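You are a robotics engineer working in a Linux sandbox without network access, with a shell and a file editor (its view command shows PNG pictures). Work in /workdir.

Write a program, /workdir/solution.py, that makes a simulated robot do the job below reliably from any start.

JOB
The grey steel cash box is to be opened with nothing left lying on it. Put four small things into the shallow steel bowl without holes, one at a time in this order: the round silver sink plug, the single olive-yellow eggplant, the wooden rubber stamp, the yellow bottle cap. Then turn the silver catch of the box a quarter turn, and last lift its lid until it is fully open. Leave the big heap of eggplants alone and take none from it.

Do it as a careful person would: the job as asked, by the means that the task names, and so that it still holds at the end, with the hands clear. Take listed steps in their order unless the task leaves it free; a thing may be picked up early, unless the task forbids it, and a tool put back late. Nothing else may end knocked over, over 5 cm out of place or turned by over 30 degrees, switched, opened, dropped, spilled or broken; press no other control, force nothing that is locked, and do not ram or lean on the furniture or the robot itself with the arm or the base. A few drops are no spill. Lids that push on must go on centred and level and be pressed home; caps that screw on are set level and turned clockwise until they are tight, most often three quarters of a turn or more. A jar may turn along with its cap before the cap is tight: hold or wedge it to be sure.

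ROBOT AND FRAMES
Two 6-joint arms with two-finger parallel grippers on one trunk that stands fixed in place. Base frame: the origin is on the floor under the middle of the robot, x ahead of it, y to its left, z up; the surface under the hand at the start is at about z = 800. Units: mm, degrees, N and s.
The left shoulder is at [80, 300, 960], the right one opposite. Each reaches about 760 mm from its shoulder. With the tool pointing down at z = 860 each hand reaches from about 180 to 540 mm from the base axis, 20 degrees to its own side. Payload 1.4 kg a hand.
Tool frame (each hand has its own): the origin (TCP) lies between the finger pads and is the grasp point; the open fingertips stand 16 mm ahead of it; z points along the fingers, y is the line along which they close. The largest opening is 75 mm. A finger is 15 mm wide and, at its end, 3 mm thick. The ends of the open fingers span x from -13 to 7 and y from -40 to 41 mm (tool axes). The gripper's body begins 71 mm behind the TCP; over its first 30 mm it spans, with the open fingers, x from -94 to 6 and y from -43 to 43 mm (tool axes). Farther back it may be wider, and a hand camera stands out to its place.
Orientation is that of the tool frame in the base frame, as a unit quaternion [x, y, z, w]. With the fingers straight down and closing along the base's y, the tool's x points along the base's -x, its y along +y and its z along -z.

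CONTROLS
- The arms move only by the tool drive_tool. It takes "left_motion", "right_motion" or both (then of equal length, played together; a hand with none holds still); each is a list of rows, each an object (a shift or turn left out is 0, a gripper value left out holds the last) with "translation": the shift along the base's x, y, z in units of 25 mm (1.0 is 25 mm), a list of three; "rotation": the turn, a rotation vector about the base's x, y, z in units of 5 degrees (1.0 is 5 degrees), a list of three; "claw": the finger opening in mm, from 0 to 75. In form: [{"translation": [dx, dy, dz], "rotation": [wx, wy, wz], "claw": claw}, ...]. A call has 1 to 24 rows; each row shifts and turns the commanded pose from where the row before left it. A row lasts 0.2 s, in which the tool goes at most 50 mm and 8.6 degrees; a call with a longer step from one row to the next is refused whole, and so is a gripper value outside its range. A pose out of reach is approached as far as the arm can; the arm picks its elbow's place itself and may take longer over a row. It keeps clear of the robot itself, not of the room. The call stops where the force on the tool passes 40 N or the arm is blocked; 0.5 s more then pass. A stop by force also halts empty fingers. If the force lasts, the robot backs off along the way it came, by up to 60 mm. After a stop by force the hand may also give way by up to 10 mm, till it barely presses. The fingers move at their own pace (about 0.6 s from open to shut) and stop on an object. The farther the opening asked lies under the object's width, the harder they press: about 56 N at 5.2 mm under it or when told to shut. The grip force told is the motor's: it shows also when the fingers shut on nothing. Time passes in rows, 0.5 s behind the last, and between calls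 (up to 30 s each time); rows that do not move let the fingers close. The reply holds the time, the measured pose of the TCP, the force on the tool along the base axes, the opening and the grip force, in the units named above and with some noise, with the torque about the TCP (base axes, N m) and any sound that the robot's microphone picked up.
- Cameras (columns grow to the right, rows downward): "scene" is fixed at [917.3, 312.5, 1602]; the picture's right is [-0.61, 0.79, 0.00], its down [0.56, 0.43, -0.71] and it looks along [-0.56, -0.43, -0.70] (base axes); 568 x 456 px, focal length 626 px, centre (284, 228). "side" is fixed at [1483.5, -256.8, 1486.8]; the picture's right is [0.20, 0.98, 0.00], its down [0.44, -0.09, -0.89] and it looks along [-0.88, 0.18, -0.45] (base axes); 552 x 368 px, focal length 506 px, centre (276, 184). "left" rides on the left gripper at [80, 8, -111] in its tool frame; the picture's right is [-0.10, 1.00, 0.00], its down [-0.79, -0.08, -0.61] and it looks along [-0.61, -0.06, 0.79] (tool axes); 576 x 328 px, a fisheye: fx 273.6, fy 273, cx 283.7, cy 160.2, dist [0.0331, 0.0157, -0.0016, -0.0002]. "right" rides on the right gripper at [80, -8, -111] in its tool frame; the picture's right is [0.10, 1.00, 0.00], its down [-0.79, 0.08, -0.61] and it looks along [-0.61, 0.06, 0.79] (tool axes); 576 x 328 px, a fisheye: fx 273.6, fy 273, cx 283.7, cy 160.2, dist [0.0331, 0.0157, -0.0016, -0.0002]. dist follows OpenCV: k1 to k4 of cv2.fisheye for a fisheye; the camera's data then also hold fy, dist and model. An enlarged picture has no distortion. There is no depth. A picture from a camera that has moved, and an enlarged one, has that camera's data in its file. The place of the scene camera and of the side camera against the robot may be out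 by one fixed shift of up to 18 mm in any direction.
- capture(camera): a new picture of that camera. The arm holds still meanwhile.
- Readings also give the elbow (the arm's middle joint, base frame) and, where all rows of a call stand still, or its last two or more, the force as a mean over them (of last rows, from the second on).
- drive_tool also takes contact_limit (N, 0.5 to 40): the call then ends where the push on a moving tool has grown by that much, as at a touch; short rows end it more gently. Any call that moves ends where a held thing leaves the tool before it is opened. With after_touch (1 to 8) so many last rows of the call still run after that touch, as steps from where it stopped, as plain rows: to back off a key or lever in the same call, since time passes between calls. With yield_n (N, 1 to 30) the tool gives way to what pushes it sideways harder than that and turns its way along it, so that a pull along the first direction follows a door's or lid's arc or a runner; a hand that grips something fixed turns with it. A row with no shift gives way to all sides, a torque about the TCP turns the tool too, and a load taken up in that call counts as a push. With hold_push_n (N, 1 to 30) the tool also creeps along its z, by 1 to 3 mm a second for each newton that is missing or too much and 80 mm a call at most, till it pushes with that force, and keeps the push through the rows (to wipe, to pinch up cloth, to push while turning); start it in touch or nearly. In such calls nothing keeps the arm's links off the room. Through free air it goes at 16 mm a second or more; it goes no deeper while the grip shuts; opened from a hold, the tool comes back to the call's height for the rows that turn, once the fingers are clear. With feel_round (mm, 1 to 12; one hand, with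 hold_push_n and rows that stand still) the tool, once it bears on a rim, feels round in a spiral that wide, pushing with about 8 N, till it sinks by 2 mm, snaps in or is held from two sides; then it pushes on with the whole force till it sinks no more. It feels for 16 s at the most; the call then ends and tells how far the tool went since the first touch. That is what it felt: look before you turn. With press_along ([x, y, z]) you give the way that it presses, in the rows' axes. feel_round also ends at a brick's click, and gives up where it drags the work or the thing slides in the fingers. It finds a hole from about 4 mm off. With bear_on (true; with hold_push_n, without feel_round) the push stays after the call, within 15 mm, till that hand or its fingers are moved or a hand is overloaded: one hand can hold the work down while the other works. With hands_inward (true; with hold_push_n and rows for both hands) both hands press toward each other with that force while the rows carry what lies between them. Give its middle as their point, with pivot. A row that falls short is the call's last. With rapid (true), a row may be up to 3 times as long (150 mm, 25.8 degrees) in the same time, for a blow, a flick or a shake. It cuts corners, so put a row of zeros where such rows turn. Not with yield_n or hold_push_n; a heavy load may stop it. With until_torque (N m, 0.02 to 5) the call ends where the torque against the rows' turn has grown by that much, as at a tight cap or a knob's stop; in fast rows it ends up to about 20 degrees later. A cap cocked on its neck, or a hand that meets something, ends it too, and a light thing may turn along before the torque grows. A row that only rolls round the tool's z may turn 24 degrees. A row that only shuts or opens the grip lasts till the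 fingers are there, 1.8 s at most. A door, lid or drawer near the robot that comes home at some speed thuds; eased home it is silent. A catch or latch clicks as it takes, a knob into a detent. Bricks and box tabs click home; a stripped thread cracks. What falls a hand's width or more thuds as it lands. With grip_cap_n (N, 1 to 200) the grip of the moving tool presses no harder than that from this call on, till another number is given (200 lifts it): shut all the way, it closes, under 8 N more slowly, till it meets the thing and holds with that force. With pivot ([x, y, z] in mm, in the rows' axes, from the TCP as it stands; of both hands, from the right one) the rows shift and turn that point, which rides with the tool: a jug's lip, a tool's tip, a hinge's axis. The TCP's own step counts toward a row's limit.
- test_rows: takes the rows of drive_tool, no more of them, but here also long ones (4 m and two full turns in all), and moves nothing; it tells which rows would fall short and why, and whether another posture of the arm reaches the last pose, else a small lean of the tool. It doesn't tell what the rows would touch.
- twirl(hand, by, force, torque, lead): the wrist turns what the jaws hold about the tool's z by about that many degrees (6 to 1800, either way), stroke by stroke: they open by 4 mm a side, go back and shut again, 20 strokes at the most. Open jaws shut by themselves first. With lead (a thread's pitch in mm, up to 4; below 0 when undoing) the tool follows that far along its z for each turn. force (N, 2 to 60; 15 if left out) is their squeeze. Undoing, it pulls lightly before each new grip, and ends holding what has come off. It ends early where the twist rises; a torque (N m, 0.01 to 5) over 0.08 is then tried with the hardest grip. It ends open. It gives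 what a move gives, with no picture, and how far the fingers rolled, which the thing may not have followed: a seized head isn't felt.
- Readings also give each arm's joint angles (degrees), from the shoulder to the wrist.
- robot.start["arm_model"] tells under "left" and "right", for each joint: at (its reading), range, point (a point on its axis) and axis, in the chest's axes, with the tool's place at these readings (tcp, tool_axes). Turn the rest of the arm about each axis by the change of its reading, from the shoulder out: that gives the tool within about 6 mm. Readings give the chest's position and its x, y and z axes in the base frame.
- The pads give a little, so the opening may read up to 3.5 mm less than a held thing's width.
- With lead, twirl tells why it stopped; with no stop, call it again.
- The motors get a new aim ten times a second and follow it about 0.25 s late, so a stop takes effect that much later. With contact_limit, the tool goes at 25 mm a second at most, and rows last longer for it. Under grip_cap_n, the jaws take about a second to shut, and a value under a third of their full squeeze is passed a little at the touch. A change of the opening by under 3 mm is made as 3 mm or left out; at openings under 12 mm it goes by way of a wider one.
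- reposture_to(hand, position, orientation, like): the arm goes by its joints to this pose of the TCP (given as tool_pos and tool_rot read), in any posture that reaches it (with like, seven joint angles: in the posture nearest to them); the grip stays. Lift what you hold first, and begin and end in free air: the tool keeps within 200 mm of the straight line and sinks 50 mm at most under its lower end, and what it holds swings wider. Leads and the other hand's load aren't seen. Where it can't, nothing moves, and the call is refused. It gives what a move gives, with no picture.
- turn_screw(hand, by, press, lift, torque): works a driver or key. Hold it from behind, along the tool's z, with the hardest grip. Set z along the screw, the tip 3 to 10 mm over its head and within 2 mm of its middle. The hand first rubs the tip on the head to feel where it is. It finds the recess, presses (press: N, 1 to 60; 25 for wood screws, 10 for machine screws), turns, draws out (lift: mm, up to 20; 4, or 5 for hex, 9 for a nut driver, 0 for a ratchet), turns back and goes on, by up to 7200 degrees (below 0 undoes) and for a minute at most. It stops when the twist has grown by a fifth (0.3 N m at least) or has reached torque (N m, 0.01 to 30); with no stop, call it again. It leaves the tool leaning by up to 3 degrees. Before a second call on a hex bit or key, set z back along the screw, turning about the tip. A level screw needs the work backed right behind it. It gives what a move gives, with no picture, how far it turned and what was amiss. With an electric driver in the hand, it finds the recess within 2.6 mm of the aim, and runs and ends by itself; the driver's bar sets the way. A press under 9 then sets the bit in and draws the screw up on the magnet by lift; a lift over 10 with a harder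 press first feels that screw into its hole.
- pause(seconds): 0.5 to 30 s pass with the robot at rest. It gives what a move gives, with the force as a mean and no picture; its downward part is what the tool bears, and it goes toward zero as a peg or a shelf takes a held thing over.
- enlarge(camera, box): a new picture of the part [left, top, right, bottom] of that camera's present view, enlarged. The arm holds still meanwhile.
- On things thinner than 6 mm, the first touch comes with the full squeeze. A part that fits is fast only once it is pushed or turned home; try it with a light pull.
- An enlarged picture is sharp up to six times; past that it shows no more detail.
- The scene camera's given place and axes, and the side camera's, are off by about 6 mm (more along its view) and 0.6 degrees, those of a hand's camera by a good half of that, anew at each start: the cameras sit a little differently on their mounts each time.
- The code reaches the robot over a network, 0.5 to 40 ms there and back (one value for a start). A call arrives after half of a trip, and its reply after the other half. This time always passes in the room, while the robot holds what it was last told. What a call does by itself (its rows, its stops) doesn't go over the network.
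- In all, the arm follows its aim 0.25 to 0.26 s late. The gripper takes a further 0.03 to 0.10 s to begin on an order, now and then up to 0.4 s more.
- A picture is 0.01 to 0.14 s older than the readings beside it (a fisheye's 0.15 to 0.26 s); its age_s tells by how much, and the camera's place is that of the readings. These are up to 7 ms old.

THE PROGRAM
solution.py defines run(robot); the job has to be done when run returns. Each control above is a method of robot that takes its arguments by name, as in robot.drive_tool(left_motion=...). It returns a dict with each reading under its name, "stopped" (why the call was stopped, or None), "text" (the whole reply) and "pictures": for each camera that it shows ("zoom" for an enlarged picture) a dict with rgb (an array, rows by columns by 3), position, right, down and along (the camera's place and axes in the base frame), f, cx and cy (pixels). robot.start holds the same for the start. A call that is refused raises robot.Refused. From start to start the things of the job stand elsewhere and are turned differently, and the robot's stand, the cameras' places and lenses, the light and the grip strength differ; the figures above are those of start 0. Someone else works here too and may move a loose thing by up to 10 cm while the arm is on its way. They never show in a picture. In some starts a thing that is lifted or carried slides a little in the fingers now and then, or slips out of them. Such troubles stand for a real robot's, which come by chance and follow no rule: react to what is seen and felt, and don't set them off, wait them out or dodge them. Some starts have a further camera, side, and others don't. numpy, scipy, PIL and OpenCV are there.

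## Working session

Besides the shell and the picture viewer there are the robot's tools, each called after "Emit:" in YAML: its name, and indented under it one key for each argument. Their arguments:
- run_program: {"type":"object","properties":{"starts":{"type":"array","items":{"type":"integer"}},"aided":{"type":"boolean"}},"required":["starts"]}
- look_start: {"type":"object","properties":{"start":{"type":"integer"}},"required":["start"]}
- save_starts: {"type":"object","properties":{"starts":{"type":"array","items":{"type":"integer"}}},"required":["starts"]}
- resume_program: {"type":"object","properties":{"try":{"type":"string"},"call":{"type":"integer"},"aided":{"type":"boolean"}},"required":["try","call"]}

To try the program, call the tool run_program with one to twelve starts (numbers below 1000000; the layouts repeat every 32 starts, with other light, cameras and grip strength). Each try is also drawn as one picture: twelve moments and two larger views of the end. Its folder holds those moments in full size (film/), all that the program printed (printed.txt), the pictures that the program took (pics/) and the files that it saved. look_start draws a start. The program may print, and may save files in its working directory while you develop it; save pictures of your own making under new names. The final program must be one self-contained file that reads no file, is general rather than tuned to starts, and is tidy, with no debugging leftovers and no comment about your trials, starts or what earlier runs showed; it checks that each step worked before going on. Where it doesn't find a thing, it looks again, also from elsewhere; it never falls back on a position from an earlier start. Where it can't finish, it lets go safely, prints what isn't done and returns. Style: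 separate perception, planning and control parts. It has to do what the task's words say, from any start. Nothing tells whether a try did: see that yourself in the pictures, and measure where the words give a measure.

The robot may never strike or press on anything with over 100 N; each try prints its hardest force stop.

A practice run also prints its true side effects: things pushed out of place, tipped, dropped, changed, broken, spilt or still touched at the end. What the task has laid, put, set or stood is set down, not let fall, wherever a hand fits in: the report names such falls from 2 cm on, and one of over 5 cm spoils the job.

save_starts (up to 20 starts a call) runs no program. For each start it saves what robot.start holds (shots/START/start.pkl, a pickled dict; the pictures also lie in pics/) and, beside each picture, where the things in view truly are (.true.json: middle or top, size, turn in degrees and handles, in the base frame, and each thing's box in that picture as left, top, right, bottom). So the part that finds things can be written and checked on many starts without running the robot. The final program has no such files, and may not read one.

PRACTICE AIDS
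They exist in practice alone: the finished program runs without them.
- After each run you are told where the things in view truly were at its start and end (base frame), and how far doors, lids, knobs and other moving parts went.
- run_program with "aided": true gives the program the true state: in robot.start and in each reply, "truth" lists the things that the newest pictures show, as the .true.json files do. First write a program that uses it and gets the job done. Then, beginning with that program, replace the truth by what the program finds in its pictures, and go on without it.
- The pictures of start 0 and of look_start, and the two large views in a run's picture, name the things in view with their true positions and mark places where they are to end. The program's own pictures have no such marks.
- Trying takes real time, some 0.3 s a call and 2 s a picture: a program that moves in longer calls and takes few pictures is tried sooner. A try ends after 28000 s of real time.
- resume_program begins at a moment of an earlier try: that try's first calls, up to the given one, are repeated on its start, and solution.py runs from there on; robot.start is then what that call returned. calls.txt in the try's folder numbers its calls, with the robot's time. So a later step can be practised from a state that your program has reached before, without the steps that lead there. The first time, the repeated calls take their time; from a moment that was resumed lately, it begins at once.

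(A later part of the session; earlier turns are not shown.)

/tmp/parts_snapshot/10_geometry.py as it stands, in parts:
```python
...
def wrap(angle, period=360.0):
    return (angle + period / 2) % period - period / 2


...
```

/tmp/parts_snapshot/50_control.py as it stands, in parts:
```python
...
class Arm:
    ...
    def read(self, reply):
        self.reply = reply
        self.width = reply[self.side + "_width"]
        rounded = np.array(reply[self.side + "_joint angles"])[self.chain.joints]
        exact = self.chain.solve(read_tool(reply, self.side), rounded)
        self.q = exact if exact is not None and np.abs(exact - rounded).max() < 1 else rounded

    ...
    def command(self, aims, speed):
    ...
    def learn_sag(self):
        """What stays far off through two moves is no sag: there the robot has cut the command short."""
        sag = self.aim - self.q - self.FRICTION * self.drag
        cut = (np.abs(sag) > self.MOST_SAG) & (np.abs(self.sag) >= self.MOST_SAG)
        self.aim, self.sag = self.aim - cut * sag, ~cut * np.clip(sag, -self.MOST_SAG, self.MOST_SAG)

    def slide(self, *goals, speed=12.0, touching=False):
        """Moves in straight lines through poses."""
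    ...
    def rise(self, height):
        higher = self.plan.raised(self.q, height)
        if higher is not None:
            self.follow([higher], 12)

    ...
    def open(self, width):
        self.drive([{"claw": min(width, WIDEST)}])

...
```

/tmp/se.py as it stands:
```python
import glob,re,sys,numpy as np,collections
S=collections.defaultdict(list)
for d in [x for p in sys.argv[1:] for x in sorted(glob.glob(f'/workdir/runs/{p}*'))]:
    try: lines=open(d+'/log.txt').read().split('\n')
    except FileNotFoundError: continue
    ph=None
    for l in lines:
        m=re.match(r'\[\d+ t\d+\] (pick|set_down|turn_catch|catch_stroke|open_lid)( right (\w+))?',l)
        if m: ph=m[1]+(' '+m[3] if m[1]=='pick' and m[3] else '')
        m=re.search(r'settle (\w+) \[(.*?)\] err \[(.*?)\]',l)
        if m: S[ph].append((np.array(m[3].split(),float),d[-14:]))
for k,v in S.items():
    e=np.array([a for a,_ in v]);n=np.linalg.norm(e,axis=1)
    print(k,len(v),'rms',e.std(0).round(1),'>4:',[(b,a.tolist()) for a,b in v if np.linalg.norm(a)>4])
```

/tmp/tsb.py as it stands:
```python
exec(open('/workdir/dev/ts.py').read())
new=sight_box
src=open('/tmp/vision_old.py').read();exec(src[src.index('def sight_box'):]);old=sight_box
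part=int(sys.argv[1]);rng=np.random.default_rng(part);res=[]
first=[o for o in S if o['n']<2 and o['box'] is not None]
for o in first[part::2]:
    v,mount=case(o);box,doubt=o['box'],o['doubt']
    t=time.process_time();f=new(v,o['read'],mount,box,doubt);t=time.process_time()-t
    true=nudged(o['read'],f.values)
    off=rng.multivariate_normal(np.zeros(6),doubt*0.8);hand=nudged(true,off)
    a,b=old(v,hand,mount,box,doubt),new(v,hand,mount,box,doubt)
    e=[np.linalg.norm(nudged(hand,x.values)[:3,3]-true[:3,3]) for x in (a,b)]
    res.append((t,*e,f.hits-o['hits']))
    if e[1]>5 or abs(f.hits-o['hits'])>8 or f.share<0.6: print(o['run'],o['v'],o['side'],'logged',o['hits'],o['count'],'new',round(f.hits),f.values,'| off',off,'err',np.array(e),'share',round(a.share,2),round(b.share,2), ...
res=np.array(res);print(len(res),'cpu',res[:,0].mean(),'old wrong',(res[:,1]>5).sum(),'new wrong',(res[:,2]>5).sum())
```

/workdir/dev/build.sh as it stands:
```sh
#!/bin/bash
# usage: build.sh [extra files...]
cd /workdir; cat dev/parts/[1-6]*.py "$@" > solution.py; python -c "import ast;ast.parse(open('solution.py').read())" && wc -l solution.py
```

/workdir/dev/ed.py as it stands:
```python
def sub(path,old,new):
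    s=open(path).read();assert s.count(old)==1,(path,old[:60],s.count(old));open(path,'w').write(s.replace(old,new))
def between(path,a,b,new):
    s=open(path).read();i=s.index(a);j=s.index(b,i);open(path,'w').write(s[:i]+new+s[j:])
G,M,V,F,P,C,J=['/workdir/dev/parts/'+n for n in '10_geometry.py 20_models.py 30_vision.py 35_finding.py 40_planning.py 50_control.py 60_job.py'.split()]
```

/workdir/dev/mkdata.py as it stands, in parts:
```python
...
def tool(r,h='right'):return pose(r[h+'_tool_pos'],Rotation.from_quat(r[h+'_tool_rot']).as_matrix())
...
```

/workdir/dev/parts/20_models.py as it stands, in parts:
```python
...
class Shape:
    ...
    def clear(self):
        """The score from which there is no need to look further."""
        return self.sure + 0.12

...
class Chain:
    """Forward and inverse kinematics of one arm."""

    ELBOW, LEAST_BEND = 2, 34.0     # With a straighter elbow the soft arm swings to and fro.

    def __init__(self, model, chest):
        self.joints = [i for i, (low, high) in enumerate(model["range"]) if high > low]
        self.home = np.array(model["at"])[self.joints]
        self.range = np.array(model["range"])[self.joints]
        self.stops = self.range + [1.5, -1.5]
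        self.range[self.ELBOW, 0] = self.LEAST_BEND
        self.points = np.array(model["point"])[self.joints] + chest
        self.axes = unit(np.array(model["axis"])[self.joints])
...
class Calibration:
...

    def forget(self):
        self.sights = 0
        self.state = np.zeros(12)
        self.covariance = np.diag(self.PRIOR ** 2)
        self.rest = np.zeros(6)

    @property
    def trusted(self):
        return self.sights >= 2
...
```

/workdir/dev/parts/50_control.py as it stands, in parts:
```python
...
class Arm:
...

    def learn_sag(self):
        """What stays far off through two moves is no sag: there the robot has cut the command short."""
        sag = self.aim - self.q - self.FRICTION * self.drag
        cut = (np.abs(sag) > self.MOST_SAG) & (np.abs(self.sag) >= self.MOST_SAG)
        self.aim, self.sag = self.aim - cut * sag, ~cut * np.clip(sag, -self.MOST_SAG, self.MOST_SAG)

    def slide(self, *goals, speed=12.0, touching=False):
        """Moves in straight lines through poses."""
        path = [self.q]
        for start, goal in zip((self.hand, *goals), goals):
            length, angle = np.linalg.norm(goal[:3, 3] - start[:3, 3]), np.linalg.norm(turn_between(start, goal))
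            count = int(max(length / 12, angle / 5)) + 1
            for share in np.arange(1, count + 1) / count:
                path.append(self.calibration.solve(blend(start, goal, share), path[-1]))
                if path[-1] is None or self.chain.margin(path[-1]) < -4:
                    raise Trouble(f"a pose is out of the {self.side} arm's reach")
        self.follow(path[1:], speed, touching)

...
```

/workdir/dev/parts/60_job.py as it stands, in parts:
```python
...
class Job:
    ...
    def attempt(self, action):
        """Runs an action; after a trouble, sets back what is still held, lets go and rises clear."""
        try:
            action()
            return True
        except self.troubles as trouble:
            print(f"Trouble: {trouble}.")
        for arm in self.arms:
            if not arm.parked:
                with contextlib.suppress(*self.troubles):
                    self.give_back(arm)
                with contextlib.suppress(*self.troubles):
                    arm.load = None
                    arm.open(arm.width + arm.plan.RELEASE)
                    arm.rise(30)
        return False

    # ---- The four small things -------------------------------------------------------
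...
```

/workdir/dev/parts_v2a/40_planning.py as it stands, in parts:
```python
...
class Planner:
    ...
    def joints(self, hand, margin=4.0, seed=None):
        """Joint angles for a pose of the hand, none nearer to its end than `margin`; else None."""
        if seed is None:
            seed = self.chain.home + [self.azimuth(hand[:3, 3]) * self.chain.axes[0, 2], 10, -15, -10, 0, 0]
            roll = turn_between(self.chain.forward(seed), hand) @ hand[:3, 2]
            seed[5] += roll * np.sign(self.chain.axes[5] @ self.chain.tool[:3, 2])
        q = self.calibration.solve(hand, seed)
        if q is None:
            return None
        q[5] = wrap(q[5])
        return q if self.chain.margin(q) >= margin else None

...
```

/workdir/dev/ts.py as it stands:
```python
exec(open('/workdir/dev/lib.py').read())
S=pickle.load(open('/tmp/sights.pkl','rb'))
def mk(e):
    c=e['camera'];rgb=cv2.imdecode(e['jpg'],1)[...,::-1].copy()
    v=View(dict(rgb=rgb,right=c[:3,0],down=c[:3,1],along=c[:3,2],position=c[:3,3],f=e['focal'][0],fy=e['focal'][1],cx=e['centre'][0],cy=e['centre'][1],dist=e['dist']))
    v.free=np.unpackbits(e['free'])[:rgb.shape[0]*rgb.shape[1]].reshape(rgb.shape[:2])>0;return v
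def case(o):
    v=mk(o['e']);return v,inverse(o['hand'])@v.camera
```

```bash
cd /workdir && cat > /tmp/e.py <<'EOF'
exec(open('/workdir/dev/ed.py').read())
between(C,'    def learn_sag(self):','    def slide(','''    def learn_sag(self):
        """A roll that stays far off through two moves is no sag: the robot has cut that much from the command."""
        sag = self.aim - self.q - self.FRICTION * self.drag
        if min(abs(sag[Chain.ROLL]), abs(self.sag[Chain.ROLL])) >= self.MOST_SAG:
            self.aim[Chain.ROLL] -= sag[Chain.ROLL]
            sag[Chain.ROLL] = 0
        self.sag = np.clip(sag, -self.MOST_SAG, self.MOST_SAG)

''')
sub(M,'''    ELBOW, LEAST_BEND = 2, 34.0     # With a straighter elbow the soft arm swings to and fro.
''','''    ELBOW, ROLL = 2, 5
    LEAST_BEND = 34.0       # With a straighter elbow the soft arm swings to and fro.
''')
sub(P,'''            seed[5] += roll * np.sign(self.chain.axes[5] @ self.chain.tool[:3, 2])''','''            seed[Chain.ROLL] += roll * np.sign(self.chain.axes[Chain.ROLL] @ self.chain.tool[:3, 2])''')
sub(P,'''        q[5] = wrap(q[5])''','''        q[Chain.ROLL] = wrap(q[Chain.ROLL])''')
sub(M,'''    def forget(self):
        self.sights = 0
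        self.state = np.zeros(12)
        self.covariance = np.diag(self.PRIOR ** 2)
        self.rest = np.zeros(6)
''','''    def forget(self):
        self.state, self.rest = np.zeros(12), np.zeros(6)
        self.distrust()

    def distrust(self):
        """Keeps the correction for now, but lets the next sights count as the first."""
        self.sights, self.covariance = 0, np.diag(self.PRIOR ** 2)
''')
sub(J,'''                    arm.rise(30)
        return False''','''                    arm.rise(30)
                arm.calibration.distrust()
        return False''')
sub(J,'''"""Runs an action; after a trouble, sets back what is still held, lets go and rises clear."""''','''"""Runs an action; after a trouble, sets back what is held, lets go, rises and has the hand checked anew."""''')
EOF
python /tmp/e.py && dev/build.sh dev/spy.py && cat dev/spy.py && cat /tmp/a0.txt; ls runs | tail -30
```

```text
1894 solution.py


# ---- development add-on ----
import pickle, time, traceback
LOG=[]
def note(*a): LOG.append(' '.join(str(np.round(x,2 if isinstance(x,float) else 1)) if isinstance(x,(np.ndarray,float)) else str(x) for x in a))
class Spy:
    def __init__(s,robot): s.r=robot;s.start=robot.start;s.Refused=robot.Refused;s.log=[];s.T={};s.t=0;s.npic=0;s.take(robot.start);s.cpu=time.process_time();s.hook=None;s.after=None
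    def take(s,r):
        s.t=r.get('t',s.t)
        for t in r.get('truth',[]):
            if t['name'] in ('plug','rubber stamp','lid','scale bowl','cash box','cash box catch','cash box lid') or t['name']=='eggplant' and t['centre'][0]<760:
                o=s.T.get(t['name'])
                if o and np.linalg.norm(np.subtract(o['centre'],t['centre']))>3: note('      [truth]',t['name'],np.array(o['centre']),'->',np.array(t['centre']),'tilt',t.get('tilt'))
                s.T[t['name']]=t
    def __getattr__(s,n):
        def call(**kw):
            cpu=time.process_time()-s.cpu
            if cpu>4: note('      [cpu]',cpu)
            if s.hook: kw=s.hook(n,kw) or kw
            r=getattr(s.r,n)(**kw)
            if s.after: r=s.after(r);s.after=None
            s.take(r)
            if r.get('stopped'): note('      [stopped]',len(s.log),r['stopped'])
            for l in r.get('text','').split('\n'):
                if any(w in l.lower() for w in ('sound','heard','thud','click')): note('      [sound]',len(s.log),l[:160])
            s.log.append((n,kw,{k:v for k,v in r.items() if k!='pictures'},dict(s.T)));s.cpu=time.process_time();return r
        return call
SPY=[None];VIEWS=[]
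def show(x):
    if isinstance(x,Finding): return 'none' if x.frame is None else f'{np.round(x.frame[:3,3],1)} yaw {bearing(x.frame[:3,0]):.1f} up {x.frame[2,2]:.2f} s {x.score:.2f}'
    if isinstance(x,Fit): return f'{np.round(x.values,1)} {x.hits:.0f}/{x.count}'
    if isinstance(x,np.ndarray) and x.shape==(6,6): return 'sd'+str(np.round(np.sqrt(np.diag(x)),1))
    if isinstance(x,np.ndarray): return str(np.round(x[:3,3] if x.shape==(4,4) else x,1))
    if isinstance(x,Grasp): return f'{show(x.hand)} lean {np.degrees(np.arccos(-x.hand[2,2])):.0f} cost {x.cost:.0f}'
    if isinstance(x,Shape): return [k for k in SHAPES if SHAPES[k] is x][0]
    if isinstance(x,Arm): return x.side
    if isinstance(x,View): return f'v{getattr(x,"n","")}'
    if isinstance(x,tuple): return '('+', '.join(show(a) for a in x)+')'
    if isinstance(x,(float,np.floating)): return f'{x:.2f}'
    if isinstance(x,(str,int,bool,np.bool_)) or x is None: return str(x)
    return '.'
DEPTH=[0]
def traced(f,name,top=False,quiet=False):
    def g(*a,**k):
        if top and DEPTH[0]: return f(*a,**k)
        if not top: note(f'[{len(SPY[0].log)} t{SPY[0].t:.0f}]',name,*[show(x) for x in a[1:]])
        DEPTH[0]+=top
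        try: r=f(*a,**k)
        finally: DEPTH[0]-=top
        if top and not (name=='fit_thing' and r.score<0.005): note('   ',name,*[show(x) for x in (a if name!='sight_box' else (a[0],a[1],a[4]))],'=>',show(r))
        elif top: pass
        elif r is not None and not quiet: note('    <=',name,show(r))
        return r
    return g
for _n in 'find_box face_box find_bowl fit_box fit_bowl fit_thing find_thing sight_box find_catch_angle find_lid_angle fit_open_box'.split():
    globals()[_n]=traced(globals()[_n],_n,True)
for _n in 'survey seek places_to_seek calibrate put_in_bowl pick check_things check_bowl place set_down give_back turn_catch catch_stroke open_lid measure_lid'.split():
    for _c in (Job,Watch):
        if hasattr(_c,_n): setattr(_c,_n,traced(getattr(_c,_n),_n))
_print=print
def print(*a): note('>>>',*a);_print(*a)
Planner.grasp=traced(Planner.grasp,'grasp')
def _after(cls,name,say):
    f=getattr(cls,name)
    def g(self,*a,**k):
        r=f(self,*a,**k);say(self,r,*a);return r
    setattr(cls,name,g)
_after(Arm,'grip',lambda s,r,*a: note('    grip',s.side,float(s.width),float(s.reply[s.side+'_grip_force']),s.hand[:3,3]))
_after(Arm,'settle',lambda s,r,g: note('    settle',s.side,g[:3,3],'err',s.hand[:3,3]-g[:3,3],'F',np.array(s.reply[s.side+'_contact_force'])))
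_after(Arm,'open',lambda s,r,*a: note('    open',s.side,float(s.width),s.hand[:3,3],'F',np.array(s.reply[s.side+'_contact_force'])))
def _view(s,r,*a):
    r.n=len(VIEWS);VIEWS.append(dict(call=len(SPY[0].log),camera=r.camera.copy(),focal=r.focal,centre=r.centre,dist=r.dist,jpg=cv2.imencode('.png',r.rgb[...,::-1])[1],free=np.packbits(r.free),args=[x for x in a if isinstance(x,(str,float,int,np.ndarray))]))
for _n in ('whole','zoom','from_hand'): _after(Cameras,_n,_view)
def faults(job,spy): pass
def run(robot):
    np.set_printoptions(suppress=True,linewidth=200)
    SPY[0]=spy=Spy(robot);LOG.clear();VIEWS.clear()
    try:
        job=Job(spy);faults(job,spy);job.run()
    except Exception:
        note(traceback.format_exc());print(traceback.format_exc()[-600:])
    finally:
        open('log.txt','w').write('\n'.join(LOG));pickle.dump(spy.log,open('calls.pkl','wb'));pickle.dump(VIEWS,open('views.pkl','wb'))
017_start206 10 right logged 122 144 new 122 [-0.6 13.8  1.2  1.9 -1.8 -1.9] | off [-27.9   9.4  -6.3   2.6   5.6 -13.1] err [17.5  6.6] share 0.26 0.53
021_start2033
021_start2034
021_start2035
022_start2033
022_start2034
023_start2033
024_start2033
025_start2033
026_start2033
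027_start2033
028_start3060
028_start3061
028_start3062
028_start3063
028_start3064
028_start3065
028_start3066
028_start3067
028_start3068
028_start3069
028_start3070
028_start3071
029_start3099
029_start4000
029_start4001
029_start4002
029_start4003
029_start4004
029_start4005
029_start4006
```

Emit:
run_program:
  starts: [4001,3067,4005,4004,4000,4002]
  aided: true

```text
start 4001: the program ran to its end; ended at 371 s after 190 calls; force stops 0; side effects: none; picture: runs/030_start4001/film.png
truly, at the start (base frame, mm): plug middle [461.0, -22.0, 880.0], turned -1.0 degrees; scale bowl middle [575.0, -255.0, 822.0], turned -145.0 degrees; eggplant middle [487.0, 96.0, 894.0], turned -121.0 degrees; rubber stamp middle [555.0, 52.0, 906.0], turned -120.0 degrees; lid middle [442.0, 46.0, 873.0], turned -90.0 degrees; cash box catch middle [507.0, -68.0, 873.0], turned to 0.0 degrees (shut 0.0, open 90.0); cash box lid middle [489.0, 28.0, 865.0], turned to -0.0 degrees (shut 0.0, open 100.0); cash box middle [487.0, 24.0, 834.0], turned -120.0 degrees
truly, at the end (base frame, mm): plug middle [563.0, -226.0, 817.0], turned -32.0 degrees; scale bowl middle [575.0, -255.0, 822.0], turned -145.0 degrees; eggplant middle [613.0, -248.0, 831.0], turned -160.0 degrees; rubber stamp middle [579.0, -292.0, 843.0], turned -171.0 degrees; lid middle [527.0, -266.0, 810.0], turned -129.0 degrees; cash box catch middle [497.0, -71.0, 873.0], turned to 90.0 degrees (shut 0.0, open 90.0); cash box lid middle [536.0, 109.0, 940.0], turned to 100.0 degrees (shut 0.0, open 100.0)
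truly, parts that move: cash box catch turns from 0 (shut) to 90 (open) degrees: 0 at the start, 0 to 90 on the way, 90 at the end; cash box lid turns from 0 (shut) to 100 (open) degrees: -0 at the start, -0 to 100 on the way, 100 at the end
The job is done.

start 3067: the program ran to its end; ended at 381 s after 187 calls; force stops 0; side effects: none; picture: runs/030_start3067/film.png
truly, at the start (base frame, mm): plug middle [397.0, -18.0, 880.0], turned -90.0 degrees; scale bowl middle [526.0, -223.0, 822.0], turned 10.0 degrees; eggplant middle [387.0, 96.0, 894.0], turned -121.0 degrees; rubber stamp middle [455.0, 52.0, 906.0], turned -120.0 degrees; lid middle [342.0, 46.0, 873.0], turned -90.0 degrees; cash box catch middle [407.0, -68.0, 873.0], turned to 0.0 degrees (shut 0.0, open 90.0); cash box lid middle [389.0, 28.0, 865.0], turned to -0.0 degrees (shut 0.0, open 100.0); cash box middle [387.0, 24.0, 834.0], turned -120.0 degrees; weathered board middle [748.0, -477.0, 808.0], turned -95.0 degrees; clear bag middle [808.0, 189.0, 854.0], its own corners [[663.0, 210.0, 856.0], [692.0, 102.0, 857.0], [951.0, 168.0, 854.0], [922.0, 273.0, 838.0]], 99% lying open; clear bag middle [810.0, 150.0, 860.0], its own corners [[705.0, 242.0, 854.0], [668.0, 144.0, 858.0], [919.0, 61.0, 864.0], [948.0, 167.0, 861.0]], 95% lying open; cardboard box middle [816.0, 153.0, 868.0], turned -90.0 degrees
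truly, at the end (base frame, mm): plug middle [516.0, -201.0, 817.0], turned -110.0 degrees; scale bowl middle [528.0, -227.0, 822.0], turned 7.0 degrees; eggplant middle [575.0, -220.0, 831.0], turned -165.0 degrees; rubber stamp middle [535.0, -258.0, 843.0], turned -153.0 degrees; lid middle [478.0, -236.0, 812.0], turned -133.0 degrees; cash box catch middle [401.0, -70.0, 873.0], turned to 90.0 degrees (shut 0.0, open 90.0); cash box lid middle [437.0, 110.0, 940.0], turned to 100.0 degrees (shut 0.0, open 100.0); dotted cloth middle [531.0, -752.0, 837.0], its own corners [[396.0, -622.0, 801.0], [411.0, -867.0, 801.0], [658.0, -887.0, 801.0], [658.0, -610.0, 801.0]], 55% lying open
truly, parts that move: cash box catch turns from 0 (shut) to 90 (open) degrees: 0 at the start, 0 to 90 on the way, 90 at the end; cash box lid turns from 0 (shut) to 100 (open) degrees: -0 at the start, -0 to 100 on the way, 100 at the end
The job is done.

start 4005: the program ran to its end; ended at 370 s after 188 calls; force stops 0; side effects: none; picture: runs/030_start4005/film.png
truly, at the start (base frame, mm): plug middle [497.0, 32.0, 880.0], turned -90.0 degrees; scale bowl middle [589.0, -222.0, 822.0], turned -175.0 degrees; eggplant middle [487.0, 146.0, 894.0], turned -121.0 degrees; rubber stamp middle [555.0, 102.0, 906.0], turned -120.0 degrees; lid middle [442.0, 96.0, 873.0], turned -90.0 degrees; cash box catch middle [507.0, -18.0, 873.0], turned to 0.0 degrees (shut 0.0, open 90.0); cash box lid middle [489.0, 78.0, 865.0], turned to -0.0 degrees (shut 0.0, open 100.0); cash box middle [487.0, 74.0, 834.0], turned -120.0 degrees
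truly, at the end (base frame, mm): plug middle [575.0, -198.0, 817.0], turned -135.0 degrees; scale bowl middle [588.0, -223.0, 822.0], turned -175.0 degrees; eggplant middle [613.0, -202.0, 829.0], turned -147.0 degrees; rubber stamp middle [604.0, -255.0, 843.0], turned -151.0 degrees; lid middle [543.0, -246.0, 812.0], turned -127.0 degrees; cash box catch middle [498.0, -20.0, 873.0], turned to 90.0 degrees (shut 0.0, open 90.0); cash box lid middle [537.0, 160.0, 940.0], turned to 100.0 degrees (shut 0.0, open 100.0); dotted cloth middle [631.0, -702.0, 837.0], its own corners [[496.0, -572.0, 801.0], [511.0, -817.0, 801.0], [758.0, -837.0, 801.0], [758.0, -560.0, 801.0]], 55% lying open
truly, parts that move: cash box catch turns from 0 (shut) to 90 (open) degrees: 0 at the start, 0 to 90 on the way, 90 at the end; cash box lid turns from 0 (shut) to 100 (open) degrees: -0 at the start, -0 to 100 on the way, 100 at the end
The job is done.

start 4004: the program ran to its end; ended at 429 s after 223 calls; force stops 0; side effects: none; picture: runs/030_start4004/film.png
truly, at the start (base frame, mm): plug middle [447.0, 32.0, 880.0], turned -90.0 degrees; scale bowl middle [542.0, -191.0, 822.0], turned 11.0 degrees; eggplant middle [437.0, 146.0, 894.0], turned -121.0 degrees; rubber stamp middle [505.0, 102.0, 906.0], turned -120.0 degrees; lid middle [392.0, 96.0, 873.0], turned -90.0 degrees; cash box catch middle [457.0, -18.0, 873.0], turned to 0.0 degrees (shut 0.0, open 90.0); cash box lid middle [439.0, 78.0, 865.0], turned to -0.0 degrees (shut 0.0, open 100.0); cash box middle [437.0, 74.0, 834.0], turned -120.0 degrees; weathered board middle [798.0, -427.0, 808.0], turned -95.0 degrees; dotted cloth middle [581.0, -702.0, 837.0], its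 own corners [[446.0, -572.0, 801.0], [461.0, -817.0, 801.0], [708.0, -837.0, 801.0], [708.0, -560.0, 801.0]], 55% lying open
truly, at the end (base frame, mm): plug middle [530.0, -167.0, 817.0], turned -97.0 degrees; scale bowl middle [542.0, -191.0, 822.0], turned 10.0 degrees; eggplant middle [584.0, -173.0, 831.0], turned -159.0 degrees; rubber stamp middle [546.0, -222.0, 843.0], turned -150.0 degrees; lid middle [488.0, -202.0, 813.0], turned -108.0 degrees; cash box catch middle [448.0, -20.0, 873.0], turned to 90.0 degrees (shut 0.0, open 90.0); cash box lid middle [487.0, 159.0, 940.0], turned to 100.0 degrees (shut 0.0, open 100.0); dotted cloth middle [581.0, -702.0, 837.0], its own corners [[446.0, -572.0, 801.0], [461.0, -817.0, 801.0], [708.0, -837.0, 801.0], [708.0, -560.0, 801.0]], 55% lying open
truly, parts that move: cash box catch turns from 0 (shut) to 90 (open) degrees: 0 at the start, 0 to 90 on the way, 90 at the end; cash box lid turns from 0 (shut) to 100 (open) degrees: -0 at the start, -0 to 100 on the way, 100 at the end
Trouble: the right arm stopped short: stopped in row 6 (right hand): the held thing left the tool; the commanded pose is now the measured one.
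The job is done.

start 4000: the program ran to its end; ended at 337 s after 167 calls; force stops 0; side effects: none; picture: runs/030_start4000/film.png
truly, at the start (base frame, mm): plug middle [447.0, 32.0, 880.0], turned -90.0 degrees; scale bowl middle [503.0, -208.0, 822.0], turned -152.0 degrees; eggplant middle [437.0, 146.0, 894.0], turned -121.0 degrees; rubber stamp middle [505.0, 102.0, 906.0], turned -120.0 degrees; lid middle [392.0, 96.0, 873.0], turned -90.0 degrees; cash box catch middle [457.0, -18.0, 873.0], turned to 0.0 degrees (shut 0.0, open 90.0); cash box lid middle [439.0, 78.0, 865.0], turned to -0.0 degrees (shut 0.0, open 100.0); cash box middle [437.0, 74.0, 834.0], turned -120.0 degrees; weathered board middle [798.0, -427.0, 808.0], turned -95.0 degrees; dotted cloth middle [581.0, -702.0, 837.0], its own corners [[446.0, -572.0, 801.0], [461.0, -817.0, 801.0], [708.0, -837.0, 801.0], [708.0, -560.0, 801.0]], 55% lying open
truly, at the end (base frame, mm): plug middle [490.0, -184.0, 817.0], turned -134.0 degrees; scale bowl middle [503.0, -209.0, 822.0], turned -151.0 degrees; eggplant middle [543.0, -198.0, 831.0], turned -161.0 degrees; rubber stamp middle [522.0, -240.0, 843.0], turned -167.0 degrees; lid middle [457.0, -234.0, 812.0], turned -127.0 degrees; cash box catch middle [447.0, -21.0, 873.0], turned to 90.0 degrees (shut 0.0, open 90.0); cash box lid middle [486.0, 159.0, 940.0], turned to 100.0 degrees (shut 0.0, open 100.0); dotted cloth middle [581.0, -702.0, 837.0], its own corners [[446.0, -572.0, 801.0], [461.0, -817.0, 801.0], [708.0, -837.0, 801.0], [708.0, -560.0, 801.0]], 55% lying open
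truly, parts that move: cash box catch turns from 0 (shut) to 90 (open) degrees: 0 at the start, 0 to 90 on the way, 90 at the end; cash box lid turns from 0 (shut) to 100 (open) degrees: -0 at the start, -0 to 100 on the way, 100 at the end
The job is done.

start 4002: the program ran to its end; ended at 416 s after 208 calls; force stops 0; side effects: none; picture: runs/030_start4002/film.png
truly, at the start (base frame, mm): plug middle [497.0, 32.0, 880.0], turned -90.0 degrees; scale bowl middle [565.0, -188.0, 822.0], turned 8.0 degrees; eggplant middle [487.0, 146.0, 894.0], turned -121.0 degrees; rubber stamp middle [555.0, 102.0, 906.0], turned -120.0 degrees; lid middle [442.0, 96.0, 873.0], turned -90.0 degrees; cash box catch middle [507.0, -18.0, 873.0], turned to 0.0 degrees (shut 0.0, open 90.0); cash box lid middle [489.0, 78.0, 865.0], turned to -0.0 degrees (shut 0.0, open 100.0); cash box middle [487.0, 74.0, 834.0], turned -120.0 degrees
truly, at the end (base frame, mm): plug middle [553.0, -166.0, 817.0], turned -101.0 degrees; scale bowl middle [565.0, -190.0, 822.0], turned 7.0 degrees; eggplant middle [585.0, -189.0, 826.0], turned 168.0 degrees; rubber stamp middle [576.0, -226.0, 843.0], turned -166.0 degrees; lid middle [517.0, -215.0, 814.0], turned -123.0 degrees; cash box catch middle [497.0, -21.0, 873.0], turned to 90.0 degrees (shut 0.0, open 90.0); cash box lid middle [537.0, 159.0, 940.0], turned to 100.0 degrees (shut 0.0, open 100.0); dotted cloth middle [631.0, -702.0, 837.0], its own corners [[496.0, -572.0, 801.0], [511.0, -817.0, 801.0], [758.0, -837.0, 801.0], [758.0, -560.0, 801.0]], 55% lying open
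truly, parts that move: cash box catch turns from 0 (shut) to 90 (open) degrees: 0 at the start, 0 to 90 on the way, 90 at the end; cash box lid turns from 0 (shut) to 100 (open) degrees: -0 at the start, -0 to 100 on the way, 100 at the end
The job is done.
```

```bash
cd /workdir && grep -n -E "Trouble|truth|stopped|sound|put_in_bowl|give_back|set_down|calibrate|seek" runs/030_start4004/log.txt | cut -c1-200 | head -70; python /tmp/se.py 030 | tail -20
```

```text
6:[10 t11] seek stamp False
8:    <= seek True
9:[11 t11] seek cap False
11:    <= seek True
12:[12 t11] seek eggplant False
14:    <= seek True
15:[13 t11] seek plug False
17:    <= seek True
18:[14 t11] put_in_bowl plug
19:[14 t11] calibrate right
35:      [stopped] 31 stopped in row 6 (right hand): the held thing left the tool; the commanded pose is now the measured one
36:>>> Trouble: the right arm stopped short: stopped in row 6 (right hand): the held thing left the tool; the commanded pose is now the measured one.
37:[32 t49] give_back right
45:[39 t60] seek plug False
46:[40 t60] places_to_seek v15 [451.5  25.1 918.5]
47:    <= places_to_seek [[ 448.   30.  877.]
55:    <= seek True
56:[41 t60] put_in_bowl plug
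57:[41 t60] calibrate right
74:      [truth] plug [445.  34. 880.] -> [444.  33. 910.] tilt 0
76:      [truth] plug [444.  33. 910.] -> [ 530. -164.  854.] tilt 1
81:[63 t102] set_down right [ 535.5 -176.6  833.5]
82:      [truth] plug [ 530. -164.  854.] -> [ 531. -165.  835.] tilt 2
83:      [truth] plug [ 531. -165.  835.] -> [ 530. -168.  829.] tilt 1
85:      [truth] plug [ 530. -168.  829.] -> [ 530. -167.  821.] tilt 1
86:      [truth] plug [ 530. -167.  821.] -> [ 530. -167.  817.] tilt 0
96:[71 t116] put_in_bowl eggplant
97:[71 t116] calibrate right
110:      [truth] eggplant [435. 147. 894.] -> [433. 146. 919.] tilt 14
112:      [truth] eggplant [433. 146. 919.] -> [ 587. -171.  988.] tilt 14
113:      [truth] eggplant [ 587. -171.  988.] -> [ 584. -174.  870.] tilt 14
118:[86 t150] set_down right [ 592.7 -181.6  817.9]
119:      [truth] eggplant [ 583. -174.  870.] -> [ 585. -172.  841.] tilt 15
121:      [truth] eggplant [ 585. -172.  841.] -> [ 584. -173.  831.] tilt 14
131:[94 t165] put_in_bowl stamp
132:[94 t165] calibrate right
144:      [truth] rubber stamp [503. 104. 906.] -> [502. 102. 930.] tilt 1
146:      [truth] rubber stamp [502. 102. 930.] -> [ 543. -218.  888.] tilt 0
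151:[111 t202] set_down right [ 552.4 -232.1  857.8]
152:      [truth] rubber stamp [ 543. -218.  888.] -> [ 547. -222.  854.] tilt 1
154:      [truth] rubber stamp [ 547. -222.  854.] -> [ 547. -222.  845.] tilt 0
164:[118 t215] put_in_bowl cap
165:[118 t215] calibrate right
177:      [truth] lid [391.  97. 874.] -> [391.  97. 901.] tilt 0
179:      [truth] lid [391.  97. 901.] -> [ 487. -202.  865.] tilt 0
184:[135 t250] set_down right [ 492.1 -215.   828.2]
185:      [truth] lid [ 486. -202.  864.] -> [ 487. -204.  828.] tilt 0
187:      [truth] lid [ 486. -203.  828.] -> [ 486. -203.  818.] tilt 1
188:      [truth] lid [ 486. -203.  818.] -> [ 488. -202.  813.] tilt 12
200:[143 t265] calibrate right
202:[144 t266] calibrate left
215:      [truth] cash box catch [458. -18. 873.] -> [451. -18. 873.] tilt None
216:      [truth] cash box catch [451. -18. 873.] -> [447. -21. 873.] tilt None
243:[210 t396] calibrate right
247:      [truth] cash box lid [439.  77. 865.] -> [466. 123. 937.] tilt None
248:      [truth] cash box catch [448. -20. 873.] -> [449. -19. 877.] tilt None
249:      [truth] cash box lid [466. 123. 937.] -> [489. 162. 940.] tilt None
250:      [truth] cash box catch [449. -19. 877.] -> [448. -20. 873.] tilt None
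251:      [truth] cash box lid [489. 162. 940.] -> [487. 159. 940.] tilt None
pick plug 7 rms [0.4 0.6 0.7] >4: []
set_down 24 rms [0.6 0.7 0.7] >4: []
pick eggplant 6 rms [0.9 0.7 0.4] >4: []
pick stamp 6 rms [2.  2.  2.5] >4: [('/030_start3067', [3.7, 3.0, 2.1]), ('/030_start4000', [-2.9, -3.6, -6.0])]
pick cap 6 rms [0.9 1.2 0.3] >4: []
turn_catch 6 rms [0.8 0.5 1. ] >4: []
catch_stroke 22 rms [0.8 0.6 1.1] >4: []
open_lid 6 rms [0.6 0.6 0.4] >4: []
```

View /workdir/runs/030_start4004/film.png

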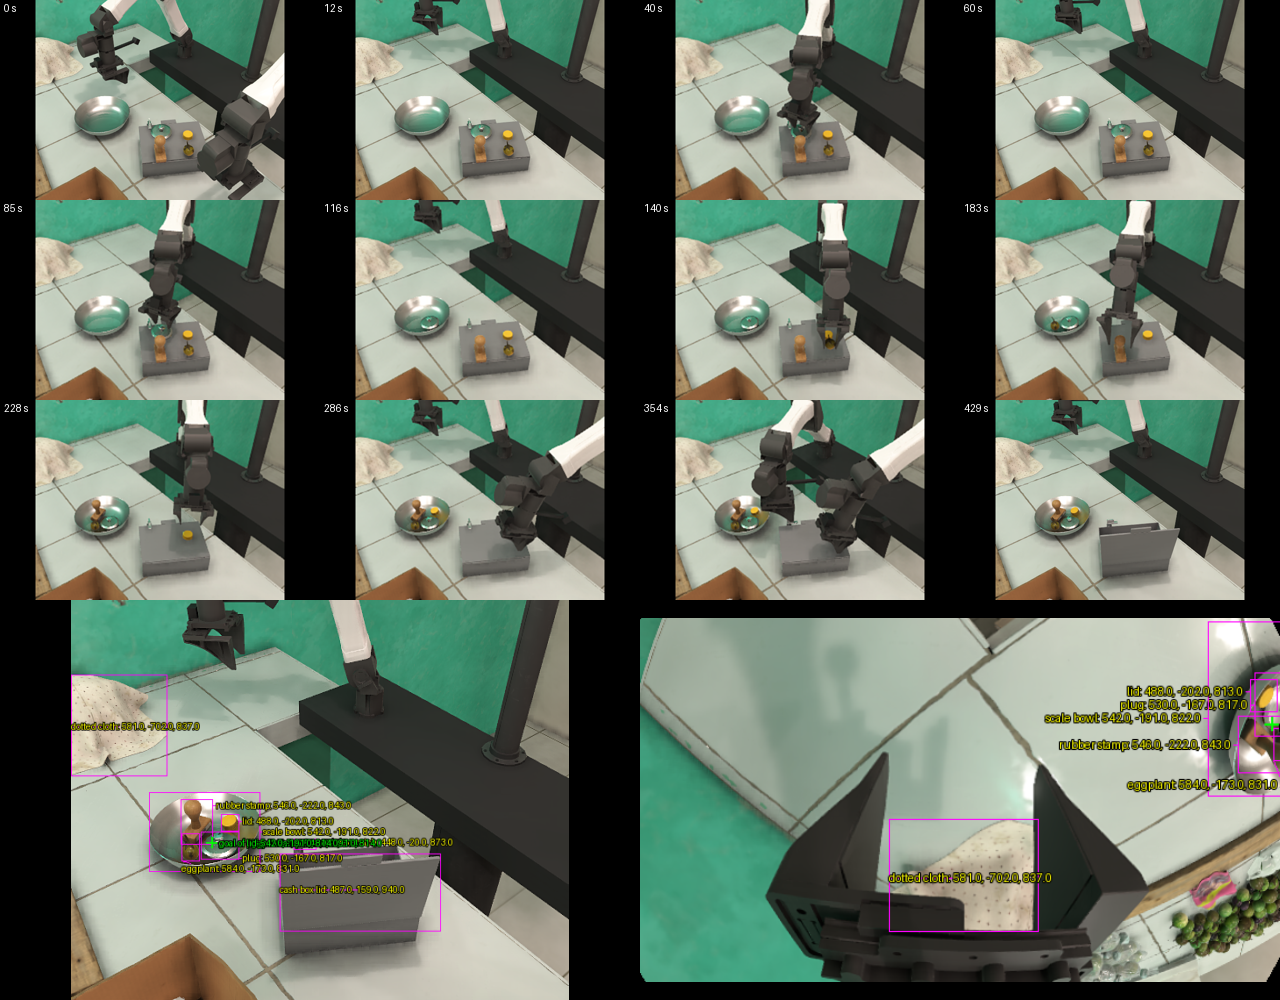

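```bash
cd /workdir && pkill -f tsb.py; cat /tmp/a0.txt; dev/build.sh && cp -r dev/parts dev/parts_v2b && cp solution.py dev/final_v2b.py && python /tmp/unused.py; awk 'length>120{print FILENAME": "FNR}' solution.py; grep -n -i -E "debug|trial|start [0-9]|open\(|pickle|truth" solution.py; python -m pyflakes solution.py 2>&1 | head
```

```text
017_start206 10 right logged 122 144 new 122 [-0.6 13.8  1.2  1.9 -1.8 -1.9] | off [-27.9   9.4  -6.3   2.6   5.6 -13.1] err [17.5  6.6] share 0.26 0.53
029_start4001 10 right logged 64 106 new 92 [-20.1 -22.6  -1.7   1.6   3.8  -2.8] | off [ 36.9   4.2 -14.    1.   -2.6  -4.2] err [31.5  0. ] share 0.54 0.81
132 cpu 1.5279943844090915 old wrong 34 new wrong 1
1810 solution.py
never loaded ['__init__', '_', '__post_init__']
undefined set()
580:        def gaps(trial):
581:            return ((view.project(points, camera_at(trial)) - edges) * normals).sum(1)
1401:    def open(self, width):
1548:            arm.open(WIDEST)
1666:                    arm.open(arm.width + arm.plan.RELEASE)
1692:        arm.open(grasp.opening)
1732:        arm.open(arm.width + arm.plan.RELEASE)
1754:        helper.open(20)
1772:        arm.open(24)
1782:        arm.open(26)
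1785:        arm.open(WIDEST)
1795:        arm.open(WIDEST)
python3.13: No module named pyflakes
```

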